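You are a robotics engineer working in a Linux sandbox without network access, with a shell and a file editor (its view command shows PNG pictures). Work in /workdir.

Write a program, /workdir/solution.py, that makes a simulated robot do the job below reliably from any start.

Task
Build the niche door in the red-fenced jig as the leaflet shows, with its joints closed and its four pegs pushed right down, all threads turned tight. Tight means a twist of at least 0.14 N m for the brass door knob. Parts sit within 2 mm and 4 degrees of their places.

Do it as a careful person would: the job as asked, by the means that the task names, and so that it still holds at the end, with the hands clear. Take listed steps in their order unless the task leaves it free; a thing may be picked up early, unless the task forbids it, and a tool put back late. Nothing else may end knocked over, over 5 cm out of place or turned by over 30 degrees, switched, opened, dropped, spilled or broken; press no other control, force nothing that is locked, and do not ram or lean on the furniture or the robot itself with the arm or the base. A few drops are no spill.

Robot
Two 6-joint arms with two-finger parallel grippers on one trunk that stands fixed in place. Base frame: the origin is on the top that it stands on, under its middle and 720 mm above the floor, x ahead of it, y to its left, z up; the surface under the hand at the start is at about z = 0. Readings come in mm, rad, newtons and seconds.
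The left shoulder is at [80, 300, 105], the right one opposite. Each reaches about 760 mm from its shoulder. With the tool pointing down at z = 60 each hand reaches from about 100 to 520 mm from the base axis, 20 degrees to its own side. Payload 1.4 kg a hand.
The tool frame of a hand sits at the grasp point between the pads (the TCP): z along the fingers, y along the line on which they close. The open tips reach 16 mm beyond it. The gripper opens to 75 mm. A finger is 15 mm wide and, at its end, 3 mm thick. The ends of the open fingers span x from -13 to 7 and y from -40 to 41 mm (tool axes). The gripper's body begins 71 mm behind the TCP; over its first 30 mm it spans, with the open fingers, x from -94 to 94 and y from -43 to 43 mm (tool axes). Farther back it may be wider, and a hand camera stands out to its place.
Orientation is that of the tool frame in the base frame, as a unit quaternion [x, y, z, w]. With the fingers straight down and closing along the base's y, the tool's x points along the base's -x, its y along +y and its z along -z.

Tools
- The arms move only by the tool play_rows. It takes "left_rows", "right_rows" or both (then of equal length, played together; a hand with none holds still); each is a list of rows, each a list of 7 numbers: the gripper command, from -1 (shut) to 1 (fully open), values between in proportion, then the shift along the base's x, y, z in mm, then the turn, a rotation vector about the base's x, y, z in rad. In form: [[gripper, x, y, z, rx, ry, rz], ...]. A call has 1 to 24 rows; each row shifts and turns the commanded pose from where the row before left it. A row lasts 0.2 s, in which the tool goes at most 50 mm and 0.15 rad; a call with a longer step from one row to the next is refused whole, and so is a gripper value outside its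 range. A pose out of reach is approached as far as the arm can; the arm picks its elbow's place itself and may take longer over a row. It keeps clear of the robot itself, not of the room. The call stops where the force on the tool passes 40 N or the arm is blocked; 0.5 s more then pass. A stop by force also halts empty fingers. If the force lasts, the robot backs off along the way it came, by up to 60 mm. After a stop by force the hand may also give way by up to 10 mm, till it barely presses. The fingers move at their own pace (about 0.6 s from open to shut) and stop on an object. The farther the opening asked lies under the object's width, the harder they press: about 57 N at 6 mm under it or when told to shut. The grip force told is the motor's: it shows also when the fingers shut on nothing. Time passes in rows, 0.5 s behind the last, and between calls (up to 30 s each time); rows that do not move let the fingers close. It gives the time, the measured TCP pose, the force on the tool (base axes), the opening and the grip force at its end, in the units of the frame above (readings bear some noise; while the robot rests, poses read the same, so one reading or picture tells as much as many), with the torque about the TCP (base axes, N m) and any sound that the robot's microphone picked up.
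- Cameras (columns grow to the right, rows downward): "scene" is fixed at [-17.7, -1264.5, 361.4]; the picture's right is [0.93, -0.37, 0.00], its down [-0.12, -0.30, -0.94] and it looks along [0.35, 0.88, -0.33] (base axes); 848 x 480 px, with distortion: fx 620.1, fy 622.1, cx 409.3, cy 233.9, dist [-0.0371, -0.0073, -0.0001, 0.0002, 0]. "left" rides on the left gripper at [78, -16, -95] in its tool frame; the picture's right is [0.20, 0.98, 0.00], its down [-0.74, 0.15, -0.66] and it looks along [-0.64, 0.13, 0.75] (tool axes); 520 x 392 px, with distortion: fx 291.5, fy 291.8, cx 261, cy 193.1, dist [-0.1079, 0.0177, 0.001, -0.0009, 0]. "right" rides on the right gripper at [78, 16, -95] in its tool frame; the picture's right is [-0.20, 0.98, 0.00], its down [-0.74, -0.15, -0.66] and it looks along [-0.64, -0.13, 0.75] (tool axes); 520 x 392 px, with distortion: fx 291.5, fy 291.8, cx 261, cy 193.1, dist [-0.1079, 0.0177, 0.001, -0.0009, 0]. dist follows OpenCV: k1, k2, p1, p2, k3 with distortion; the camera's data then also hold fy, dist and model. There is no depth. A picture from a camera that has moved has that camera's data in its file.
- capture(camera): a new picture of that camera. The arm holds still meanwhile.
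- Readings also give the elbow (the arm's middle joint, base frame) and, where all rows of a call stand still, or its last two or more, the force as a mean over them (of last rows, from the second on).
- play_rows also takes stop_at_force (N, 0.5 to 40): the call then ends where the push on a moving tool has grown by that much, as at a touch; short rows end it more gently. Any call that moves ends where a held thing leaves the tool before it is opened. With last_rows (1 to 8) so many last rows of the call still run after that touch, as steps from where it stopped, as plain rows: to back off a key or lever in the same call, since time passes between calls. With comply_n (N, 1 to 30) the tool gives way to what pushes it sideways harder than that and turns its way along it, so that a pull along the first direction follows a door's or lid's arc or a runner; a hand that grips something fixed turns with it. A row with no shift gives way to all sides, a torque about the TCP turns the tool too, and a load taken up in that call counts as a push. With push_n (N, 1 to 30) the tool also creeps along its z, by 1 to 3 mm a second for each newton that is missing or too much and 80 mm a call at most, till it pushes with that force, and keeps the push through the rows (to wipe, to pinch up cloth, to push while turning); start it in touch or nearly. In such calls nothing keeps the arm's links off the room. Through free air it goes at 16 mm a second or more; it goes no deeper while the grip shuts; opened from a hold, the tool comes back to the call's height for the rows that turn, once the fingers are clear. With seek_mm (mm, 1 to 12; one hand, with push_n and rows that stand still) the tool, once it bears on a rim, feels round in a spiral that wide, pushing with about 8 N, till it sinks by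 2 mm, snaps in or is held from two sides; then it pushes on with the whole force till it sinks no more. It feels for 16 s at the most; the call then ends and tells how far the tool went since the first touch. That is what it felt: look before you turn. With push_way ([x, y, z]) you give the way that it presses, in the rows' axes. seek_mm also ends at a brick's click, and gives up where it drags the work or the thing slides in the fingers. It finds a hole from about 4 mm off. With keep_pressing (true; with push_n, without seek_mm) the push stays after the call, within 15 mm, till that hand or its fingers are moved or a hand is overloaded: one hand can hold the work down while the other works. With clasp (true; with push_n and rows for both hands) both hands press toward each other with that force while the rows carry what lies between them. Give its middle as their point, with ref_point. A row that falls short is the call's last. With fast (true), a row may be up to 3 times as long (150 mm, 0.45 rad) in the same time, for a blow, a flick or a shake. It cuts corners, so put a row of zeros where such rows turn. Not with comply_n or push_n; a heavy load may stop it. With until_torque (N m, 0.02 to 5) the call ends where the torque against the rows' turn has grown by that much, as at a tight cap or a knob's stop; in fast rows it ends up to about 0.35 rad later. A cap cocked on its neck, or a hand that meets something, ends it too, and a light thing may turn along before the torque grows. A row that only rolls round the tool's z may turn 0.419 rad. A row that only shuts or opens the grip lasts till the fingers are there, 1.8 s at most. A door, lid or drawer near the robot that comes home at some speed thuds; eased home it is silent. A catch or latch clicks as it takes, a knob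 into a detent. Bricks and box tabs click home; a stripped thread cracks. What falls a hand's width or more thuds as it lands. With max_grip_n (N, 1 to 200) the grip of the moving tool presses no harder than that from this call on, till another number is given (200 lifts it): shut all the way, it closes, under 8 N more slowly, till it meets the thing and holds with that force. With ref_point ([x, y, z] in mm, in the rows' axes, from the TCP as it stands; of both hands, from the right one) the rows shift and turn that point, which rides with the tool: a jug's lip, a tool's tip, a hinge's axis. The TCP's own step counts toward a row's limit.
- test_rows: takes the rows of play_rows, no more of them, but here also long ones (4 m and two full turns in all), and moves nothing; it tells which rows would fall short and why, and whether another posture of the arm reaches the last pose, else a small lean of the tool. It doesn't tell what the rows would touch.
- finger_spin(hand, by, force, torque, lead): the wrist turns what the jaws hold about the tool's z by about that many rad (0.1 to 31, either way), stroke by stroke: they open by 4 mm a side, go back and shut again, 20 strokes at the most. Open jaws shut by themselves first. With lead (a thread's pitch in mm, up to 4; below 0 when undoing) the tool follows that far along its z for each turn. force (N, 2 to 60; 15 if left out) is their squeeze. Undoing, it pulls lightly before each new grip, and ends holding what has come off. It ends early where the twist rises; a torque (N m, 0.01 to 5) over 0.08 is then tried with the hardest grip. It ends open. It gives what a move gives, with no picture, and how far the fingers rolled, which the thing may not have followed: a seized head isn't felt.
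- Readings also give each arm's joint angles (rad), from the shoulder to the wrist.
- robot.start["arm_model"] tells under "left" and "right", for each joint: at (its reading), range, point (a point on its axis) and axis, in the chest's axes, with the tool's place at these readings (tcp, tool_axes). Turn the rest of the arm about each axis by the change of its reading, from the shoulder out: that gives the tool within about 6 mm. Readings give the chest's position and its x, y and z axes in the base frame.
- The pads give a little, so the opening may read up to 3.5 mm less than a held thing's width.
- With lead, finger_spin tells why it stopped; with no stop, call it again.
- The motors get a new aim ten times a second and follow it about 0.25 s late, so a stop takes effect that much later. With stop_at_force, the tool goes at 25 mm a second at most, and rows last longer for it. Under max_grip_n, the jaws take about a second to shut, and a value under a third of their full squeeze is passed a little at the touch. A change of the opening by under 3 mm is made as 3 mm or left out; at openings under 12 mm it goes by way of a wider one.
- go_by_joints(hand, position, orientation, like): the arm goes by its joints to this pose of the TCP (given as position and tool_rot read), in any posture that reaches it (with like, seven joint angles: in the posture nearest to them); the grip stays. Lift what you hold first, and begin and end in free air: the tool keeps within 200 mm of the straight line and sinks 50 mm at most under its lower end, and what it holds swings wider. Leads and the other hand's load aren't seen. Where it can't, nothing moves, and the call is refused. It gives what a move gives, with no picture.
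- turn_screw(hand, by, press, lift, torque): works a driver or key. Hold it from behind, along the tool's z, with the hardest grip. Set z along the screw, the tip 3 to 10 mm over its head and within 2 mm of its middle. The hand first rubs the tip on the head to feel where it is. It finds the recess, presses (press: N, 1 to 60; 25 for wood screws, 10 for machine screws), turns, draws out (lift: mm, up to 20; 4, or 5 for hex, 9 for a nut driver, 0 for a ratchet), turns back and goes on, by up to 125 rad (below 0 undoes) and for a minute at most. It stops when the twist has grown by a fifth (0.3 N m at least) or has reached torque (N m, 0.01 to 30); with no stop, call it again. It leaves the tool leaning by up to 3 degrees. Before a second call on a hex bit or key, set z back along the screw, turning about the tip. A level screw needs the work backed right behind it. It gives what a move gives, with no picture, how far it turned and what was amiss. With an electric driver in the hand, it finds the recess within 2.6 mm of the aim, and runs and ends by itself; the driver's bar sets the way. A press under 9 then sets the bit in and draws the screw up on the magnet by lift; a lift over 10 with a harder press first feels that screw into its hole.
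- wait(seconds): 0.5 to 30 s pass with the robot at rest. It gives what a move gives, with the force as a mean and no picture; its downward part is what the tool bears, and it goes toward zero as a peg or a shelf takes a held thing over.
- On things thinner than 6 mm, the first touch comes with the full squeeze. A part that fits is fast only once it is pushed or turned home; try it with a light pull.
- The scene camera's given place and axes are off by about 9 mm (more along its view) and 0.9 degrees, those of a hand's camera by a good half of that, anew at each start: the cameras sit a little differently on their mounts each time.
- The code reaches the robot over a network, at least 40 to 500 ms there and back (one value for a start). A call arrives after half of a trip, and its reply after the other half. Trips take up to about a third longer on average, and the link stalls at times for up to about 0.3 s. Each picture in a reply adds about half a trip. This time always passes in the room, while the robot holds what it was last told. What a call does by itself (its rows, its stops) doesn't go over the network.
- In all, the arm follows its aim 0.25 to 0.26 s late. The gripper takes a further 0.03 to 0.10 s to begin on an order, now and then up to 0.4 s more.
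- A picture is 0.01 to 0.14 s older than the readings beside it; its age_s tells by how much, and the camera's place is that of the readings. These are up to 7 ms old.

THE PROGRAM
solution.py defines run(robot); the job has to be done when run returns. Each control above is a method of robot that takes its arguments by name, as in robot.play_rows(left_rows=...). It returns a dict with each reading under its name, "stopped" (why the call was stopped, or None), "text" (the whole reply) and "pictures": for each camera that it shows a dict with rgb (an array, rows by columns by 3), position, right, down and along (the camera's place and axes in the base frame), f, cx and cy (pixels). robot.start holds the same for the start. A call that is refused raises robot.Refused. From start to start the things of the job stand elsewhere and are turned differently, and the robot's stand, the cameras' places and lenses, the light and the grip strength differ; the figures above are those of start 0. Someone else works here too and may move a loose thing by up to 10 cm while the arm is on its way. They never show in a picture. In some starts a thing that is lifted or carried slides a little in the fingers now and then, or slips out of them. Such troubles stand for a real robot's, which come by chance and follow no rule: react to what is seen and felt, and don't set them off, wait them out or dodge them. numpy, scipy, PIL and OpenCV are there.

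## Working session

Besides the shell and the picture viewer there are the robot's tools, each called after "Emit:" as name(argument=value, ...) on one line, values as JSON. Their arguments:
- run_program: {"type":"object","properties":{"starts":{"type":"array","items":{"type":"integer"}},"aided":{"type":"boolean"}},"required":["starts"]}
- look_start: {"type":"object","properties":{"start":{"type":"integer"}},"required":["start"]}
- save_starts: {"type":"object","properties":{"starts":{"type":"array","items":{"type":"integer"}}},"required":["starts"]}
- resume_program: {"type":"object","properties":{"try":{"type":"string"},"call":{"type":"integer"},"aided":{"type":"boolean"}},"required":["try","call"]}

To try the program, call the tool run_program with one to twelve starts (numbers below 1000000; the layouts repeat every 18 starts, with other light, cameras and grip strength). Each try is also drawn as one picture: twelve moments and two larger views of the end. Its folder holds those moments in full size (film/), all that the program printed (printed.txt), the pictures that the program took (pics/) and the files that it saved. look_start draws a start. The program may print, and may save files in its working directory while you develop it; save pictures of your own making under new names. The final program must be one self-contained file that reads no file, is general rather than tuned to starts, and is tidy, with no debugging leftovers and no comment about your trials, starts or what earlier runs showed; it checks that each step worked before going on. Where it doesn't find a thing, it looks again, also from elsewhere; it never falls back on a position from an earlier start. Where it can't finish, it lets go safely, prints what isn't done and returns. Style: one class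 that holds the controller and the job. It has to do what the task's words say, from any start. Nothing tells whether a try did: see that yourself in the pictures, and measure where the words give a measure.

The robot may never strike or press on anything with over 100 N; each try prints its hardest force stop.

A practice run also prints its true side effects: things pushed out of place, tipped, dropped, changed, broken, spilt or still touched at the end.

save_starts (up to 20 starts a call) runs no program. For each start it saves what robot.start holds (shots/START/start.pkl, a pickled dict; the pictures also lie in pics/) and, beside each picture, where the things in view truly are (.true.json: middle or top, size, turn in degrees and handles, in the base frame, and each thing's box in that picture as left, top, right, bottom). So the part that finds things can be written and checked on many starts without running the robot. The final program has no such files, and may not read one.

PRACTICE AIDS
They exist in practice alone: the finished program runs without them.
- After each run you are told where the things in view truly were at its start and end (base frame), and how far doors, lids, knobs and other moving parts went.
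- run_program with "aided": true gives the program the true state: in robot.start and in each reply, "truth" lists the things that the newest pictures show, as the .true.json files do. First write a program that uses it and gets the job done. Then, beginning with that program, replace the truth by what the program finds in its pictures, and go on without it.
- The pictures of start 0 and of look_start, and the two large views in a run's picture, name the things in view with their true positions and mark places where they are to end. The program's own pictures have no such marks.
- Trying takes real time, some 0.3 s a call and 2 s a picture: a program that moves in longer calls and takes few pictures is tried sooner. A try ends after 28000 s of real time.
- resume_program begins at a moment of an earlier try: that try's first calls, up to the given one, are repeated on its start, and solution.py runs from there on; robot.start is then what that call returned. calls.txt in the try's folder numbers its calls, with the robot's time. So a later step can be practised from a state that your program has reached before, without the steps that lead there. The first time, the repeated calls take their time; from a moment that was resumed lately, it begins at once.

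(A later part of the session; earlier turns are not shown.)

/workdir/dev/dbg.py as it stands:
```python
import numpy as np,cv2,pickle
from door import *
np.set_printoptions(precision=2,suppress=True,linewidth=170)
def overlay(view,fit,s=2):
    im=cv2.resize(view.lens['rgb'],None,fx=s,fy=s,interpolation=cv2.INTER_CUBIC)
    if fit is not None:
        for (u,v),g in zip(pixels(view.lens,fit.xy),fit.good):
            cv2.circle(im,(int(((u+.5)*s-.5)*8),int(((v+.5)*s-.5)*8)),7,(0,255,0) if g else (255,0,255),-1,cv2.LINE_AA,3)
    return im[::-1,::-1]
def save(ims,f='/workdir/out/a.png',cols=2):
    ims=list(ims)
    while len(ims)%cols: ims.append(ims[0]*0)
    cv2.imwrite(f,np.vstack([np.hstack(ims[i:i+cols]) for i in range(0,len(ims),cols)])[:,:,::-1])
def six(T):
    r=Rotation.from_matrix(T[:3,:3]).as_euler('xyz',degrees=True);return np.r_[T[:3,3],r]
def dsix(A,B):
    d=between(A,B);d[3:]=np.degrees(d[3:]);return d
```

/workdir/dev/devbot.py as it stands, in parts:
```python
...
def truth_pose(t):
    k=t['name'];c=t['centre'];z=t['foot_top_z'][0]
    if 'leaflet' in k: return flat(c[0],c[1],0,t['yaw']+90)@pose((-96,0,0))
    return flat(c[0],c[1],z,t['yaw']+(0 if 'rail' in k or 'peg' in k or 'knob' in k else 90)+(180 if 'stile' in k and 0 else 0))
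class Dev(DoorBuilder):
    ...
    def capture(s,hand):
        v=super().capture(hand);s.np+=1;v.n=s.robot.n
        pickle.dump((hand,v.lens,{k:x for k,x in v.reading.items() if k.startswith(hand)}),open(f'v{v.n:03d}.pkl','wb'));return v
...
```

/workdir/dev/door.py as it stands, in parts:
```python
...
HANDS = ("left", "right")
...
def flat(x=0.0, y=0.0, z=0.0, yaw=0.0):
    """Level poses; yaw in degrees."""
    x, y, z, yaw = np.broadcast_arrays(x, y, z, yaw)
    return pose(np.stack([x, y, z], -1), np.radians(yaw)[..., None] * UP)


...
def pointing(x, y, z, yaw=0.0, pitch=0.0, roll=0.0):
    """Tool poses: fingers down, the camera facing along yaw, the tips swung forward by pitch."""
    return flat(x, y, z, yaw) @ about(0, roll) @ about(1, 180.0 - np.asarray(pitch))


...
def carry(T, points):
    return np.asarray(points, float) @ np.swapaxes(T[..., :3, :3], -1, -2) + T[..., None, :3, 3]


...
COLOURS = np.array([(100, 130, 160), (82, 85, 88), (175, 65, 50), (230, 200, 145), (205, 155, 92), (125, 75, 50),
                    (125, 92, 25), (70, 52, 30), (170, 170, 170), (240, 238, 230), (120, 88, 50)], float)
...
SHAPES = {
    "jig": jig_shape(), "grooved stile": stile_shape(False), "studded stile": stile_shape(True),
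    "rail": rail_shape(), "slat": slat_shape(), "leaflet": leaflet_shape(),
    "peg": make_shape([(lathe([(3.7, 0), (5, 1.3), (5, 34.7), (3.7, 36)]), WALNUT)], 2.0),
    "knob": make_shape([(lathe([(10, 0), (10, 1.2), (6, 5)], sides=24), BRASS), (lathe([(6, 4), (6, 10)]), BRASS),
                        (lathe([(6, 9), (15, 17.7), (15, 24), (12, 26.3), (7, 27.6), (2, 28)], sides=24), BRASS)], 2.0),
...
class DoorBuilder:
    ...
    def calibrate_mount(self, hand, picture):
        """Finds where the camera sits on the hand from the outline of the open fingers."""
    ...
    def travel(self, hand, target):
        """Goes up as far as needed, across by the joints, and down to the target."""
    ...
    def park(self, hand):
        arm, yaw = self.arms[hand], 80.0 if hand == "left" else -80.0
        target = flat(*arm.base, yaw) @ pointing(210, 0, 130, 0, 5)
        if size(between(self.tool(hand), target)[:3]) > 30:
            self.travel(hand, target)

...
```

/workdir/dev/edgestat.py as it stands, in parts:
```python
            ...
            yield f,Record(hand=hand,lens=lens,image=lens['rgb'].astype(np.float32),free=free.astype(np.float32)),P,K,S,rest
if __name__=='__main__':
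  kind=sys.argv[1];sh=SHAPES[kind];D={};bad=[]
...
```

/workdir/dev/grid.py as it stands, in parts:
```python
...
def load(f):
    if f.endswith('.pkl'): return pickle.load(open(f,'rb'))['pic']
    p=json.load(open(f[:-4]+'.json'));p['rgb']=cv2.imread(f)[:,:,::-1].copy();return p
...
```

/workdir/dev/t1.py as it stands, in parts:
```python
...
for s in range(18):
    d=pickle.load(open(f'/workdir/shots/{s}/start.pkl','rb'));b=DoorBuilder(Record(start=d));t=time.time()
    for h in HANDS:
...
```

View /workdir/start0/pics/000_scene.png

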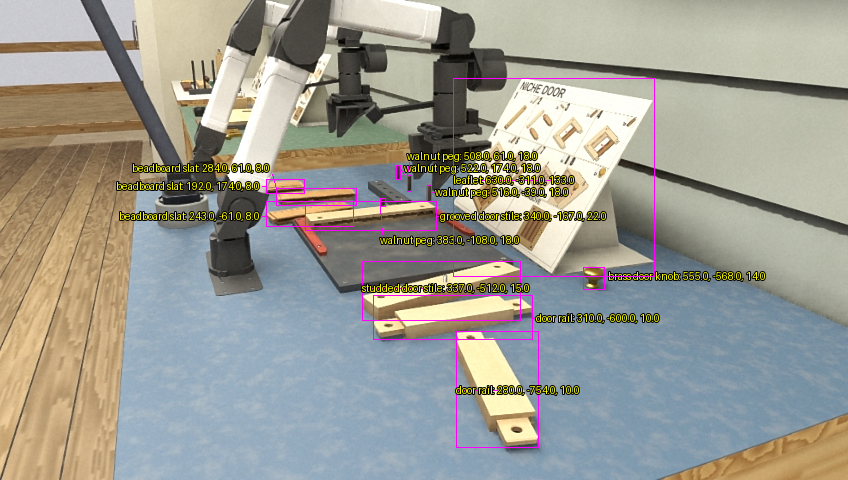

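```bash
cd /workdir; cat dev/list.py; python dev/list.py | head -80; cat shots/0/pics/000_scene.true.json | head -40
```

```text
import json,pickle,numpy as np
for s in range(18):
    d=pickle.load(open(f'shots/{s}/start.pkl','rb'))
    t={}
    for c in ('scene','left','right'):
        for th in json.load(open(f'shots/{s}/pics/000_{c}.true.json'))['things']:
            t[(th['name'],tuple(th['centre']))]=th
    print('START',s,'scene',d['scene']['position'] if 'scene' in d else d['pictures']['scene']['position'], d['left_position'],d['right_position'],d['chest position'])
    for k in sorted(t):
        th=t[k]; print('   ',th['name'],th['centre'],th['size'],th['yaw'],th['foot_top_z'])
START 0 scene [  -17.7 -1264.5   361.4] [396.2, 296.8, 116.8] [397.2, -296.9, 123.6] [-0.1, 0.0, 104.9]
    beadboard slat [192.0, 174.0, 8.0] [55.0, 171.0, 16.0] 88.0 [0.0, 16.0]
    beadboard slat [243.0, -61.0, 8.0] [55.0, 171.0, 16.0] -82.0 [0.0, 16.0]
    beadboard slat [284.0, 61.0, 8.0] [55.0, 171.0, 16.0] -94.0 [0.0, 16.0]
    brass door knob [555.0, -568.0, 14.0] [30.0, 30.0, 28.0] -93.0 [0.0, 28.0]
    door rail [280.0, -754.0, 10.0] [214.0, 45.0, 19.0] -103.0 [0.0, 19.0]
    door rail [310.0, -600.0, 10.0] [214.0, 45.0, 19.0] -2.0 [0.0, 19.0]
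    grooved door stile [340.0, -167.0, 22.0] [45.0, 250.0, 19.0] -90.0 [12.0, 31.0]
    leaflet [630.0, -311.0, 133.0] [420.0, 193.0, 265.0] -94.0 [0.0, 265.0]
    studded door stile [337.0, -512.0, 15.0] [45.0, 250.0, 30.0] -79.0 [0.0, 30.0]
    walnut peg [383.0, -108.0, 18.0] [10.0, 10.0, 36.0] -110.0 [0.0, 36.0]
    walnut peg [508.0, 61.0, 18.0] [10.0, 10.0, 36.0] -119.0 [0.0, 36.0]
    walnut peg [516.0, -39.0, 18.0] [10.0, 10.0, 36.0] 147.0 [0.0, 36.0]
    walnut peg [522.0, 174.0, 18.0] [10.0, 10.0, 36.0] -54.0 [0.0, 36.0]
START 1 scene [ -147.9 -1205.6   386.8] [396.1, 296.9, 113.9] [397.9, -296.9, 120.8] [-0.1, 0.1, 104.9]
    beadboard slat [203.0, -74.0, 8.0] [55.0, 171.0, 16.0] 89.0 [0.0, 16.0]
    beadboard slat [206.0, 8.0, 8.0] [55.0, 171.0, 16.0] -83.0 [0.0, 16.0]
    beadboard slat [329.0, 160.0, 8.0] [55.0, 171.0, 16.0] 6.0 [0.0, 16.0]
    brass door knob [457.0, -536.0, 14.0] [30.0, 30.0, 28.0] 179.0 [0.0, 28.0]
    door rail [238.0, -805.0, 10.0] [214.0, 45.0, 19.0] 177.0 [0.0, 19.0]
    door rail [341.0, -691.0, 10.0] [214.0, 45.0, 19.0] -25.0 [0.0, 19.0]
    grooved door stile [340.0, -167.0, 22.0] [45.0, 250.0, 19.0] -90.0 [12.0, 31.0]
    leaflet [617.0, -303.0, 133.0] [420.0, 193.0, 265.0] -86.0 [0.0, 265.0]
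    studded door stile [228.0, -526.0, 15.0] [45.0, 250.0, 30.0] -88.0 [0.0, 30.0]
    walnut peg [384.0, -14.0, 18.0] [10.0, 10.0, 36.0] -79.0 [0.0, 36.0]
    walnut peg [495.0, -24.0, 18.0] [10.0, 10.0, 36.0] -19.0 [0.0, 36.0]
    walnut peg [502.0, 151.0, 18.0] [10.0, 10.0, 36.0] -124.0 [0.0, 36.0]
    walnut peg [543.0, 18.0, 18.0] [10.0, 10.0, 36.0] -115.0 [0.0, 36.0]
START 2 scene [-352.5 1353.5  384.9] [257.8, 596.2, 104.5] [398.9, -299.3, 126.7] [0.3, 0.0, 105.0]
    beadboard slat [191.0, 435.0, 8.0] [55.0, 171.0, 16.0] -105.0 [0.0, 16.0]
    beadboard slat [241.0, 635.0, 8.0] [55.0, 171.0, 16.0] 47.0 [0.0, 16.0]
    beadboard slat [311.0, 326.0, 8.0] [55.0, 171.0, 16.0] -82.0 [0.0, 16.0]
    brass door knob [516.0, -228.0, 14.0] [30.0, 30.0, 28.0] -48.0 [0.0, 28.0]
    door rail [343.0, -370.0, 10.0] [214.0, 45.0, 19.0] 30.0 [0.0, 19.0]
    door rail [344.0, -229.0, 10.0] [214.0, 45.0, 19.0] 6.0 [0.0, 19.0]
    grooved door stile [340.0, 233.0, 22.0] [45.0, 250.0, 19.0] -90.0 [12.0, 31.0]
    leaflet [621.0, 66.0, 133.0] [420.0, 193.0, 265.0] -102.0 [0.0, 265.0]
    studded door stile [240.0, -141.0, 15.0] [45.0, 250.0, 30.0] -86.0 [0.0, 30.0]
    walnut peg [470.0, 443.0, 18.0] [10.0, 10.0, 36.0] 76.0 [0.0, 36.0]
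    walnut peg [489.0, 517.0, 18.0] [10.0, 10.0, 36.0] -22.0 [0.0, 36.0]
    walnut peg [515.0, 317.0, 18.0] [10.0, 10.0, 36.0] 107.0 [0.0, 36.0]
    walnut peg [579.0, 314.0, 18.0] [10.0, 10.0, 36.0] 32.0 [0.0, 36.0]
START 3 scene [  80.6 -109.5 1181.2] [395.4, 297.4, 115.0] [189.1, -626.9, 120.1] [-0.0, 0.0, 105.0]
    beadboard slat [212.0, 207.0, 8.0] [55.0, 171.0, 16.0] 137.0 [0.0, 16.0]
    beadboard slat [237.0, 65.0, 8.0] [55.0, 171.0, 16.0] -95.0 [0.0, 16.0]
    beadboard slat [436.0, 256.0, 8.0] [55.0, 171.0, 16.0] 103.0 [0.0, 16.0]
    brass door knob [407.0, -649.0, 14.0] [30.0, 30.0, 28.0] -68.0 [0.0, 28.0]
    door rail [224.0, -613.0, 10.0] [214.0, 45.0, 19.0] -4.0 [0.0, 19.0]
    door rail [354.0, -502.0, 10.0] [214.0, 45.0, 19.0] -2.0 [0.0, 19.0]
    grooved door stile [340.0, -67.0, 22.0] [45.0, 250.0, 19.0] -90.0 [12.0, 31.0]
    studded door stile [276.0, -418.0, 15.0] [45.0, 250.0, 30.0] -93.0 [0.0, 30.0]
    walnut peg [379.0, 152.0, 18.0] [10.0, 10.0, 36.0] -87.0 [0.0, 36.0]
    walnut peg [411.0, 107.0, 18.0] [10.0, 10.0, 36.0] -24.0 [0.0, 36.0]
    walnut peg [465.0, 179.0, 18.0] [10.0, 10.0, 36.0] 77.0 [0.0, 36.0]
    walnut peg [512.0, 51.0, 18.0] [10.0, 10.0, 36.0] 135.0 [0.0, 36.0]
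START 4 scene [ -797.5 -1217.6   684.3] [205.7, 520.4, 113.9] [397.8, -297.3, 120.9] [-0.1, -0.2, 105.0]
    beadboard slat [171.0, 584.0, 8.0] [55.0, 171.0, 16.0] -39.0 [0.0, 16.0]
    beadboard slat [262.0, 339.0, 8.0] [55.0, 171.0, 16.0] -102.0 [0.0, 16.0]
    beadboard slat [272.0, 437.0, 8.0] [55.0, 171.0, 16.0] -90.0 [0.0, 16.0]
    brass door knob [597.0, -220.0, 14.0] [30.0, 30.0, 28.0] 16.0 [0.0, 28.0]
    door rail [271.0, -377.0, 10.0] [214.0, 45.0, 19.0] -44.0 [0.0, 19.0]
    door rail [290.0, -199.0, 10.0] [214.0, 45.0, 19.0] -1.0 [0.0, 19.0]
    grooved door stile [340.0, 233.0, 22.0] [45.0, 250.0, 19.0] -90.0 [12.0, 31.0]
    studded door stile [306.0, -113.0, 15.0] [45.0, 250.0, 30.0] -94.0 [0.0, 30.0]
    walnut peg [393.0, 553.0, 18.0] [10.0, 10.0, 36.0] -126.0 [0.0, 36.0]
    walnut peg [400.0, 414.0, 18.0] [10.0, 10.0, 36.0] -87.0 [0.0, 36.0]
    walnut peg [484.0, 303.0, 18.0] [10.0, 10.0, 36.0] -44.0 [0.0, 36.0]
    walnut peg [586.0, 384.0, 18.0] [10.0, 10.0, 36.0] 30.0 [0.0, 36.0]
START 5 scene [-556.9 -832.8  578.9] [201.0, 522.0, 111.2] [397.9, -297.2, 118.5] [-0.2, -0.0, 104.9]
    beadboard slat [147.0, 488.0, 8.0] [55.0, 171.0, 16.0] -32.0 [0.0, 16.0]
    beadboard slat [333.0, 365.0, 8.0] [55.0, 171.0, 16.0] -79.0 [0.0, 16.0]
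    beadboard slat [412.0, 564.0, 8.0] [55.0, 171.0, 16.0] 68.0 [0.0, 16.0]
    brass door knob [269.0, -359.0, 14.0] [30.0, 30.0, 28.0] 128.0 [0.0, 28.0]
    door rail [287.0, -178.0, 10.0] [214.0, 45.0, 19.0] -8.0 [0.0, 19.0]
    door rail [393.0, -263.0, 10.0] [214.0, 45.0, 19.0] 0.0 [0.0, 19.0]
    grooved door stile [340.0, 233.0, 22.0] [45.0, 250.0, 19.0] -90.0 [12.0, 31.0]
    leaflet [610.0, 16.0, 133.0] [420.0, 193.0, 265.0] -88.0 [0.0, 265.0]
    studded door stile [296.0, -95.0, 15.0] [45.0, 250.0, 30.0] -91.0 [0.0, 30.0]
    walnut peg [281.0, 432.0, 18.0] [10.0, 10.0, 36.0] 106.0 [0.0, 36.0]
    walnut peg [492.0, 297.0, 18.0] [10.0, 10.0, 36.0] 55.0 [0.0, 36.0]
{"time_s": 0.0, "things": [{"name": "studded door stile", "centre": [337.0, -512.0, 15.0], "size": [45.0, 250.0, 30.0], "yaw": -79.0, "tilt": 0, "foot_top_z": [0.0, 30.0], "box": [362, 261, 520, 320]}, {"name": "door rail", "centre": [310.0, -600.0, 10.0], "size": [214.0, 45.0, 19.0], "yaw": -2.0, "tilt": 0, "foot_top_z": [0.0, 19.0], "box": [373, 295, 532, 339]}, {"name": "door rail", "centre": [280.0, -754.0, 10.0], "size": [214.0, 45.0, 19.0], "yaw": -103.0, "tilt": 0, "foot_top_z": [0.0, 19.0], "box": [456, 331, 538, 447]}, {"name": "beadboard slat", "centre": [243.0, -61.0, 8.0], "size": [55.0, 171.0, 16.0], "yaw": -82.0, "tilt": 0, "foot_top_z": [0.0, 16.0], "box": [266, 201, 353, 226]}, {"name": "beadboard slat", "centre": [284.0, 61.0, 8.0], "size": [55.0, 171.0, 16.0], "yaw": -94.0, "tilt": 0, "foot_top_z": [0.0, 16.0], "box": [276, 188, 356, 205]}, {"name": "beadboard slat", "centre": [192.0, 174.0, 8.0], "size": [55.0, 171.0, 16.0], "yaw": 88.0, "tilt": 0, "foot_top_z": [0.0, 16.0], "box": [266, 179, 304, 193]}, {"name": "walnut peg", "centre": [522.0, 174.0, 18.0], "size": [10.0, 10.0, 36.0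], "yaw": -54.0, "tilt": 0, "foot_top_z": [0.0, 36.0], "box": [396, 165, 400, 179]}, {"name": "walnut peg", "centre": [383.0, -108.0, 18.0], "size": [10.0, 10.0, 36.0], "yaw": -110.0, "tilt": 0, "foot_top_z": [0.0, 36.0], "box": [380, 198, 385, 206]}, {"name": "walnut peg", "centre": [508.0, 61.0, 18.0], "size": [10.0, 10.0, 36.0], "yaw": -119.0, "tilt": 0, "foot_top_z": [0.0, 36.0], "box": [407, 175, 411, 191]}, {"name": "walnut peg", "centre": [516.0, -39.0, 18.0], "size": [10.0, 10.0, 36.0], "yaw": 147.0, "tilt": 0, "foot_top_z": [0.0, 36.0], "box": [427, 185, 431, 201]}, {"name": "brass door knob", "centre": [555.0, -568.0, 14.0], "size": [30.0, 30.0, 28.0], "yaw": -93.0, "tilt": 0, "foot_top_z": [0.0, 28.0], "box": [583, 267, 604, 289]}, {"name": "grooved door stile", "centre": [340.0, -167.0, 22.0], "size": [45.0, 250.0, 19.0], "yaw": -90.0, "tilt": 0, "foot_top_z": [12.0, 31.0], "box": [305, 201, 436, 230]}, {"name": "leaflet", "centre": [630.0, -311.0, 133.0], "size": [420.0, 193.0, 265.0], "yaw": -94.0, "tilt": 0, "foot_top_z": [0.0, 265.0], "box": [453, 78, 654, 276]}]}Traceback (most recent call last):
  File "/workdir/dev/list.py", line 10, in <module>
    th=t[k]; print('   ',th['name'],th['centre'],th['size'],th['yaw'],th['foot_top_z'])
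             ~~~~~^^^^^^^^^^^^^^^^^^^^^^^^^^^^^^^^^^^^^^^^^^^^^^^^^^^^^^^^^^^^^^^^^^^^^
BrokenPipeError: [Errno 32] Broken pipe
```

```bash
cd /workdir/dev; cat > layouts.py <<'EOF'
import json,pickle
from devbot import *
def things(s):
    T={}
    for c in('scene','left','right'):
        for t in json.load(open(f'/workdir/shots/{s%18}/pics/000_{c}.true.json'))['things']: T[t['name'],tuple(t['centre'])]=t
    return list(T.values())
def kind(t): return next(k for k in('grooved stile','studded stile','rail','slat','peg','knob','leaflet') if k.split()[0] in t['name'])
if __name__=='__main__':
    ims=[]
    for s in range(18):
        im=np.full((200,480,3),255,np.uint8);P=lambda p:(np.c_[240-p[:,1]/4,190-p[:,0]/4]).astype(np.int32)
        st=pickle.load(open(f'/workdir/shots/{s}/start.pkl','rb'))
        for t in things(s):
            k=kind(t);T=truth_pose(t)
            if k=='grooved stile':
                for so in SHAPES['jig'].solids: cv2.fillConvexPoly(im,cv2.convexHull(P(carry(T@flat(0,0,-12),so.corners))),tuple(COLOURS[so.material]))
            for so in SHAPES[k].solids: cv2.fillConvexPoly(im,cv2.convexHull(P(carry(T,so.corners))),tuple(COLOURS[so.material]) if k!='leaflet' else (200,200,220))
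        for h in HANDS:
            cv2.circle(im,tuple(P(np.array([[60,300 if h=='left' else -300]]))[0]),10,(0,0,0),-1)
            cv2.circle(im,tuple(P(np.array([st[h+'_position']]))[0]),5,(255,0,255),1)
        cv2.putText(im,str(s),(5,20),0,.6,(0,0,0),1);cv2.rectangle(im,(0,0),(479,199),(0,0,0));ims.append(im)
    save(ims,cols=3)
EOF
python layouts.py
```

```text
(no output)
```

View /workdir/out/a.png

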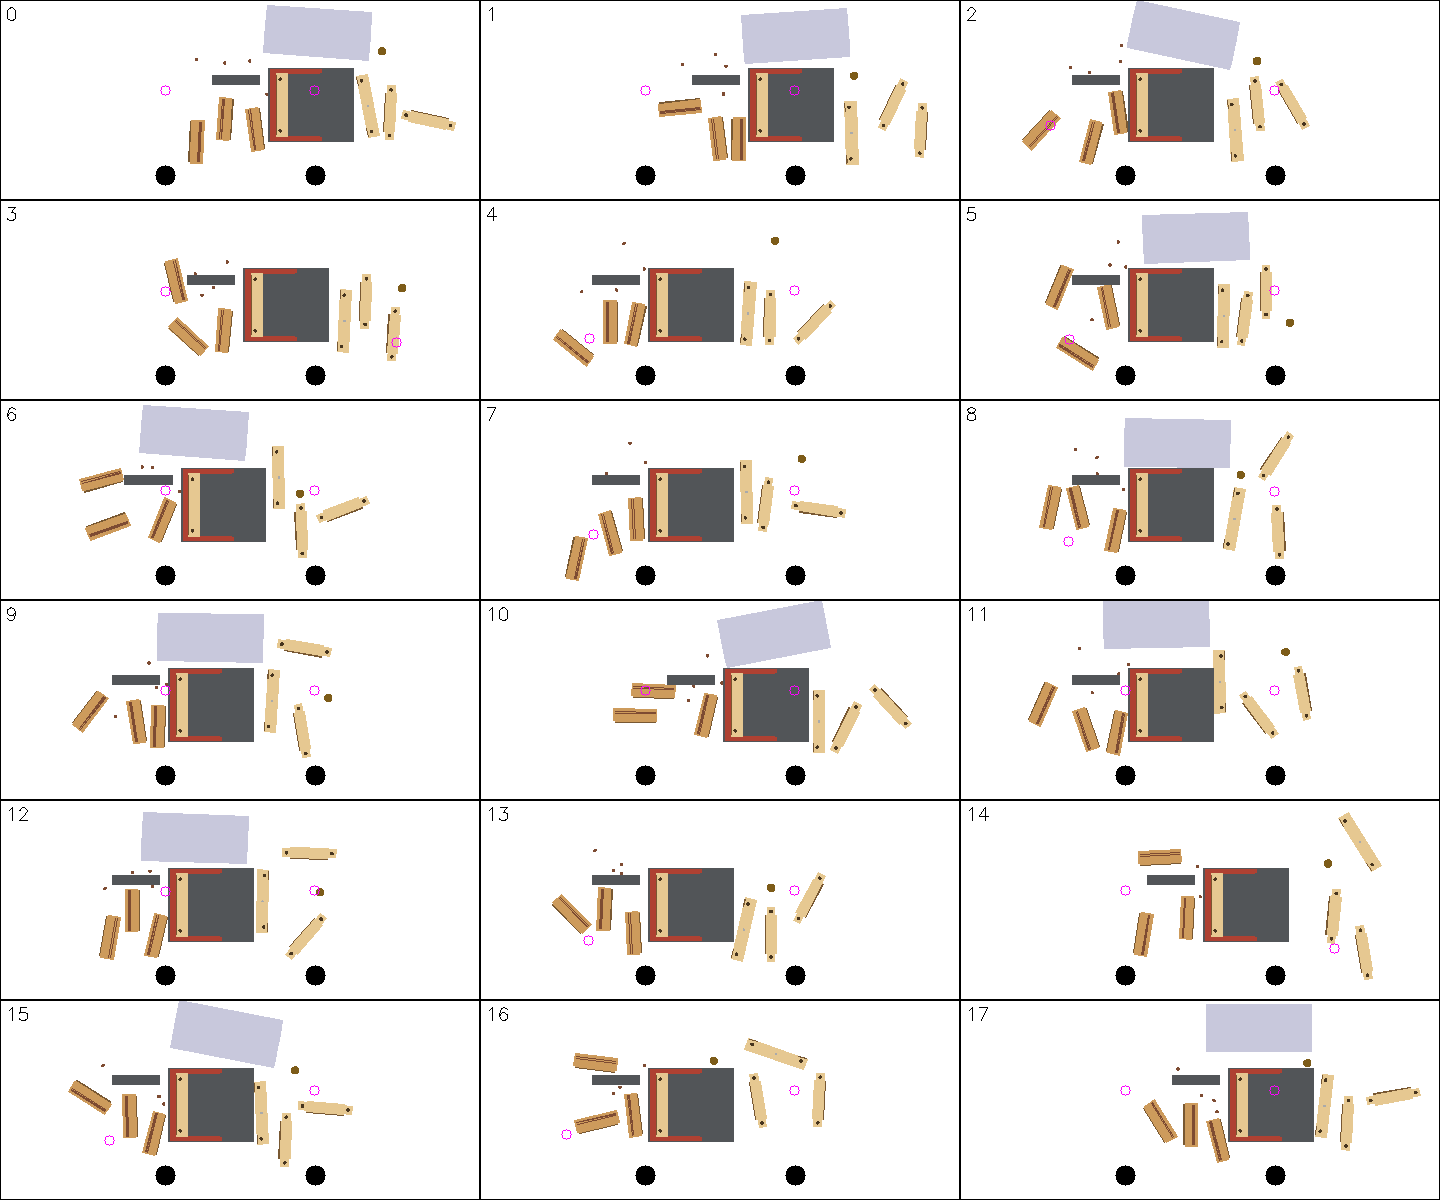

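```bash
cd /workdir
cat > solution.py <<'EOF'
import sys
sys.path.insert(0,'/workdir/dev')
from devbot import *
def run(robot):
    b=Dev(robot);truth={}
    pickle.dump({k:v for k,v in robot.start.items()},open('start.pkl','wb'))
    ok=[b.calibrate_mount(h,robot.start['pictures'][h]) for h in HANDS]
    b.arms['right'].grip=-0.97;b.park('right');b.arms['left'].grip=-0.97
    for h in HANDS:
        arm=b.arms[h];s=1 if h=='left' else -1
        for (r,z,p),azs in(((220,180,8),(87,52,17,-17,-52)),((280,200,17),(-65,-35,0,35,70,100)),((170,140,0),(-70,-35,0,35,70,100)[::-1])):
            for az in azs:
                try: b.travel(h,flat(*arm.base,s*az)@pointing(r,0,z,0,p))
                except RuntimeError as e: print(h,r,az,e)
                v=b.capture(h)
                for t in b.robot.lasttruth: truth[t['name'],tuple(t['centre'])]=t
        b.park(h)
    pickle.dump(list(truth.values()),open('truth.pkl','wb'));print(ok,len(truth))
EOF
```

```text
(no output)
```

Emit:
run_program(starts=[18,21], aided=true)

```text
start 18: the program ran to its end; ended at 137 s after 75 calls; force stops 0; side effects: none; picture: runs/019_start18/film.png
truly, at the start (base frame, mm): studded door stile middle [337.0, -512.0, 15.0], turned -79.0 degrees; door rail middle [310.0, -600.0, 10.0], turned -2.0 degrees; door rail middle [280.0, -754.0, 10.0], turned -103.0 degrees; beadboard slat middle [243.0, -61.0, 8.0], turned -82.0 degrees; beadboard slat middle [284.0, 61.0, 8.0], turned -94.0 degrees; beadboard slat middle [192.0, 174.0, 8.0], turned 88.0 degrees; walnut peg middle [522.0, 174.0, 18.0], turned -54.0 degrees; walnut peg middle [383.0, -108.0, 18.0], turned -110.0 degrees; walnut peg middle [508.0, 61.0, 18.0], turned -119.0 degrees; walnut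 peg middle [516.0, -39.0, 18.0], turned 147.0 degrees; brass door knob middle [555.0, -568.0, 14.0], turned -93.0 degrees; grooved door stile middle [340.0, -167.0, 22.0], turned -90.0 degrees; leaflet middle [630.0, -311.0, 133.0], turned -94.0 degrees
truly, at the end (base frame, mm): studded door stile middle [337.0, -512.0, 15.0], turned -79.0 degrees; door rail middle [310.0, -600.0, 10.0], turned -2.0 degrees; door rail middle [280.0, -754.0, 10.0], turned -103.0 degrees; beadboard slat middle [243.0, -61.0, 8.0], turned -82.0 degrees; beadboard slat middle [284.0, 61.0, 8.0], turned -94.0 degrees; beadboard slat middle [192.0, 174.0, 8.0], turned 88.0 degrees; walnut peg middle [522.0, 174.0, 18.0], turned -54.0 degrees; walnut peg middle [383.0, -108.0, 18.0], turned -110.0 degrees; walnut peg middle [508.0, 61.0, 18.0], turned -119.0 degrees; walnut peg middle [516.0, -39.0, 18.0], turned 147.0 degrees; brass door knob middle [555.0, -568.0, 14.0], turned -93.0 degrees; grooved door stile middle [340.0, -167.0, 22.0], turned -90.0 degrees
[True, True] 13

start 21: the program ran to its end; ended at 155 s after 74 calls; force stops 0; side effects: none; picture: runs/019_start21/film.png
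truly, at the start (base frame, mm): studded door stile middle [276.0, -418.0, 15.0], turned -93.0 degrees; door rail middle [354.0, -502.0, 10.0], turned -2.0 degrees; door rail middle [224.0, -613.0, 10.0], turned -4.0 degrees; beadboard slat middle [237.0, 65.0, 8.0], turned -95.0 degrees; beadboard slat middle [212.0, 207.0, 8.0], turned 137.0 degrees; beadboard slat middle [436.0, 256.0, 8.0], turned 103.0 degrees; walnut peg middle [465.0, 179.0, 18.0], turned 77.0 degrees; walnut peg middle [379.0, 152.0, 18.0], turned -87.0 degrees; walnut peg middle [411.0, 107.0, 18.0], turned -24.0 degrees; walnut peg middle [512.0, 51.0, 18.0], turned 135.0 degrees; brass door knob middle [407.0, -649.0, 14.0], turned -68.0 degrees; grooved door stile middle [340.0, -67.0, 22.0], turned -90.0 degrees
truly, at the end (base frame, mm): studded door stile middle [276.0, -418.0, 15.0], turned -93.0 degrees; door rail middle [354.0, -502.0, 10.0], turned -2.0 degrees; door rail middle [224.0, -613.0, 10.0], turned -4.0 degrees; beadboard slat middle [237.0, 65.0, 8.0], turned -95.0 degrees; beadboard slat middle [212.0, 207.0, 8.0], turned 137.0 degrees; beadboard slat middle [436.0, 256.0, 8.0], turned 103.0 degrees; walnut peg middle [379.0, 152.0, 18.0], turned -87.0 degrees; walnut peg middle [411.0, 107.0, 18.0], turned -24.0 degrees; walnut peg middle [512.0, 51.0, 18.0], turned 135.0 degrees; brass door knob middle [407.0, -649.0, 14.0], turned -68.0 degrees
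[True, True] 13
```

```bash
cd /workdir/dev; cat > sheet.py <<'EOF'
import sys,glob
from dbg import *
d=sys.argv[1];fs=sorted(glob.glob(d+'/v*.pkl'));a,b=int(sys.argv[2]),int(sys.argv[3]);ims=[]
for i,f in list(enumerate(fs))[a:b]:
    im=cv2.resize(pickle.load(open(f,'rb'))[1]['rgb'][::-1,::-1].copy(),(312,235),interpolation=cv2.INTER_AREA);cv2.putText(im,str(i),(5,20),0,.6,(255,255,0),2);ims.append(im)
save(ims,cols=6)
EOF
python sheet.py ../runs/019_start18 0 34; grep -c . ../runs/019_start18/log.txt; head -12 ../runs/019_start18/log.txt
```

```text
41
#1 t5.8 r n24 g-0.97 d[-287.05 -213.85    7.7    -4.25   -5.06  -76.68]  -> [ 110.8 -512.   130.7] F[-0.6 -0.3 -0.2] w0.0 
#2 t6.8 r n2 g-0.97 d[-13.37   2.72   0.36  -0.31  -0.05  -3.33]  -> [  97.5 -508.7  131.3] F[ 0.2 -0.4  0.7] w0.0 
#3 t12.7 l n24 g-0.97 d[-282.98  232.39   57.47    5.47   -6.49   77.16]  -> [113.6 529.4 173.8] F[ 0.9  1.3 -0.1] w0.0 
#4 t14.1 l n4 g-0.97 d[-41.81  -8.31   7.54   1.18  -0.13  10.07]  -> [ 71.2 521.5 180.8] F[ 0.1 -0.8 -0.4] w0.0 
#6 t17.5 l n13 g-0.97 d[124.71 -47.2    0.88  -0.18  -0.09 -34.88]  -> [195.4 474.5 181.8] F[ 0.3  0.6 -1.2] w0.0 
#8 t20.9 l n13 g-0.97 d[  75.95 -109.67   -0.18    0.32   -0.07  -35.04]  -> [271.6 365.  182.5] F[0.  0.3 0.8] w0.0 
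#10 t24.1 l n12 g-0.97 d[  -0.11 -129.45   -0.95    0.04    0.23  -34.21]  -> [272.3 235.2 181.5] F[ 0.7 -0.3  0.1] w0.0 
#12 t27.4 l n13 g-0.97 d[ -75.97 -109.31    0.01   -0.08    0.16  -35.07]  -> [195.3 127.1 182.4] F[ 0.4  0.6 -0.5] w0.0 
#14 t29.4 l n6 g-0.97 d[-16.05 -82.21  19.9   -7.8   -4.91 -12.93]  -> [179.6  44.3 200.7] F[-0.4  0.3 -0.9] w0.0 
#16 t32.4 l n11 g-0.97 d[111.18  94.33   1.65  -0.1   -0.23  29.69]  -> [291.8 137.3 203. ] F[0.2 0.6 0. ] w0.0 
#18 t35.8 l n13 g-0.97 d[ 49.75 162.86  -0.57   0.06   0.26  35.47]  -> [341.  300.6 202.5] F[-0.1  0.3  0.2] w0.0 
#20 t39.2 l n13 g-0.97 d[-50.49 161.01   0.01   0.01  -0.01  34.75]  -> [290.3 460.8 202.8] F[ 0.2 -0.3  0.4] w0.0 
```

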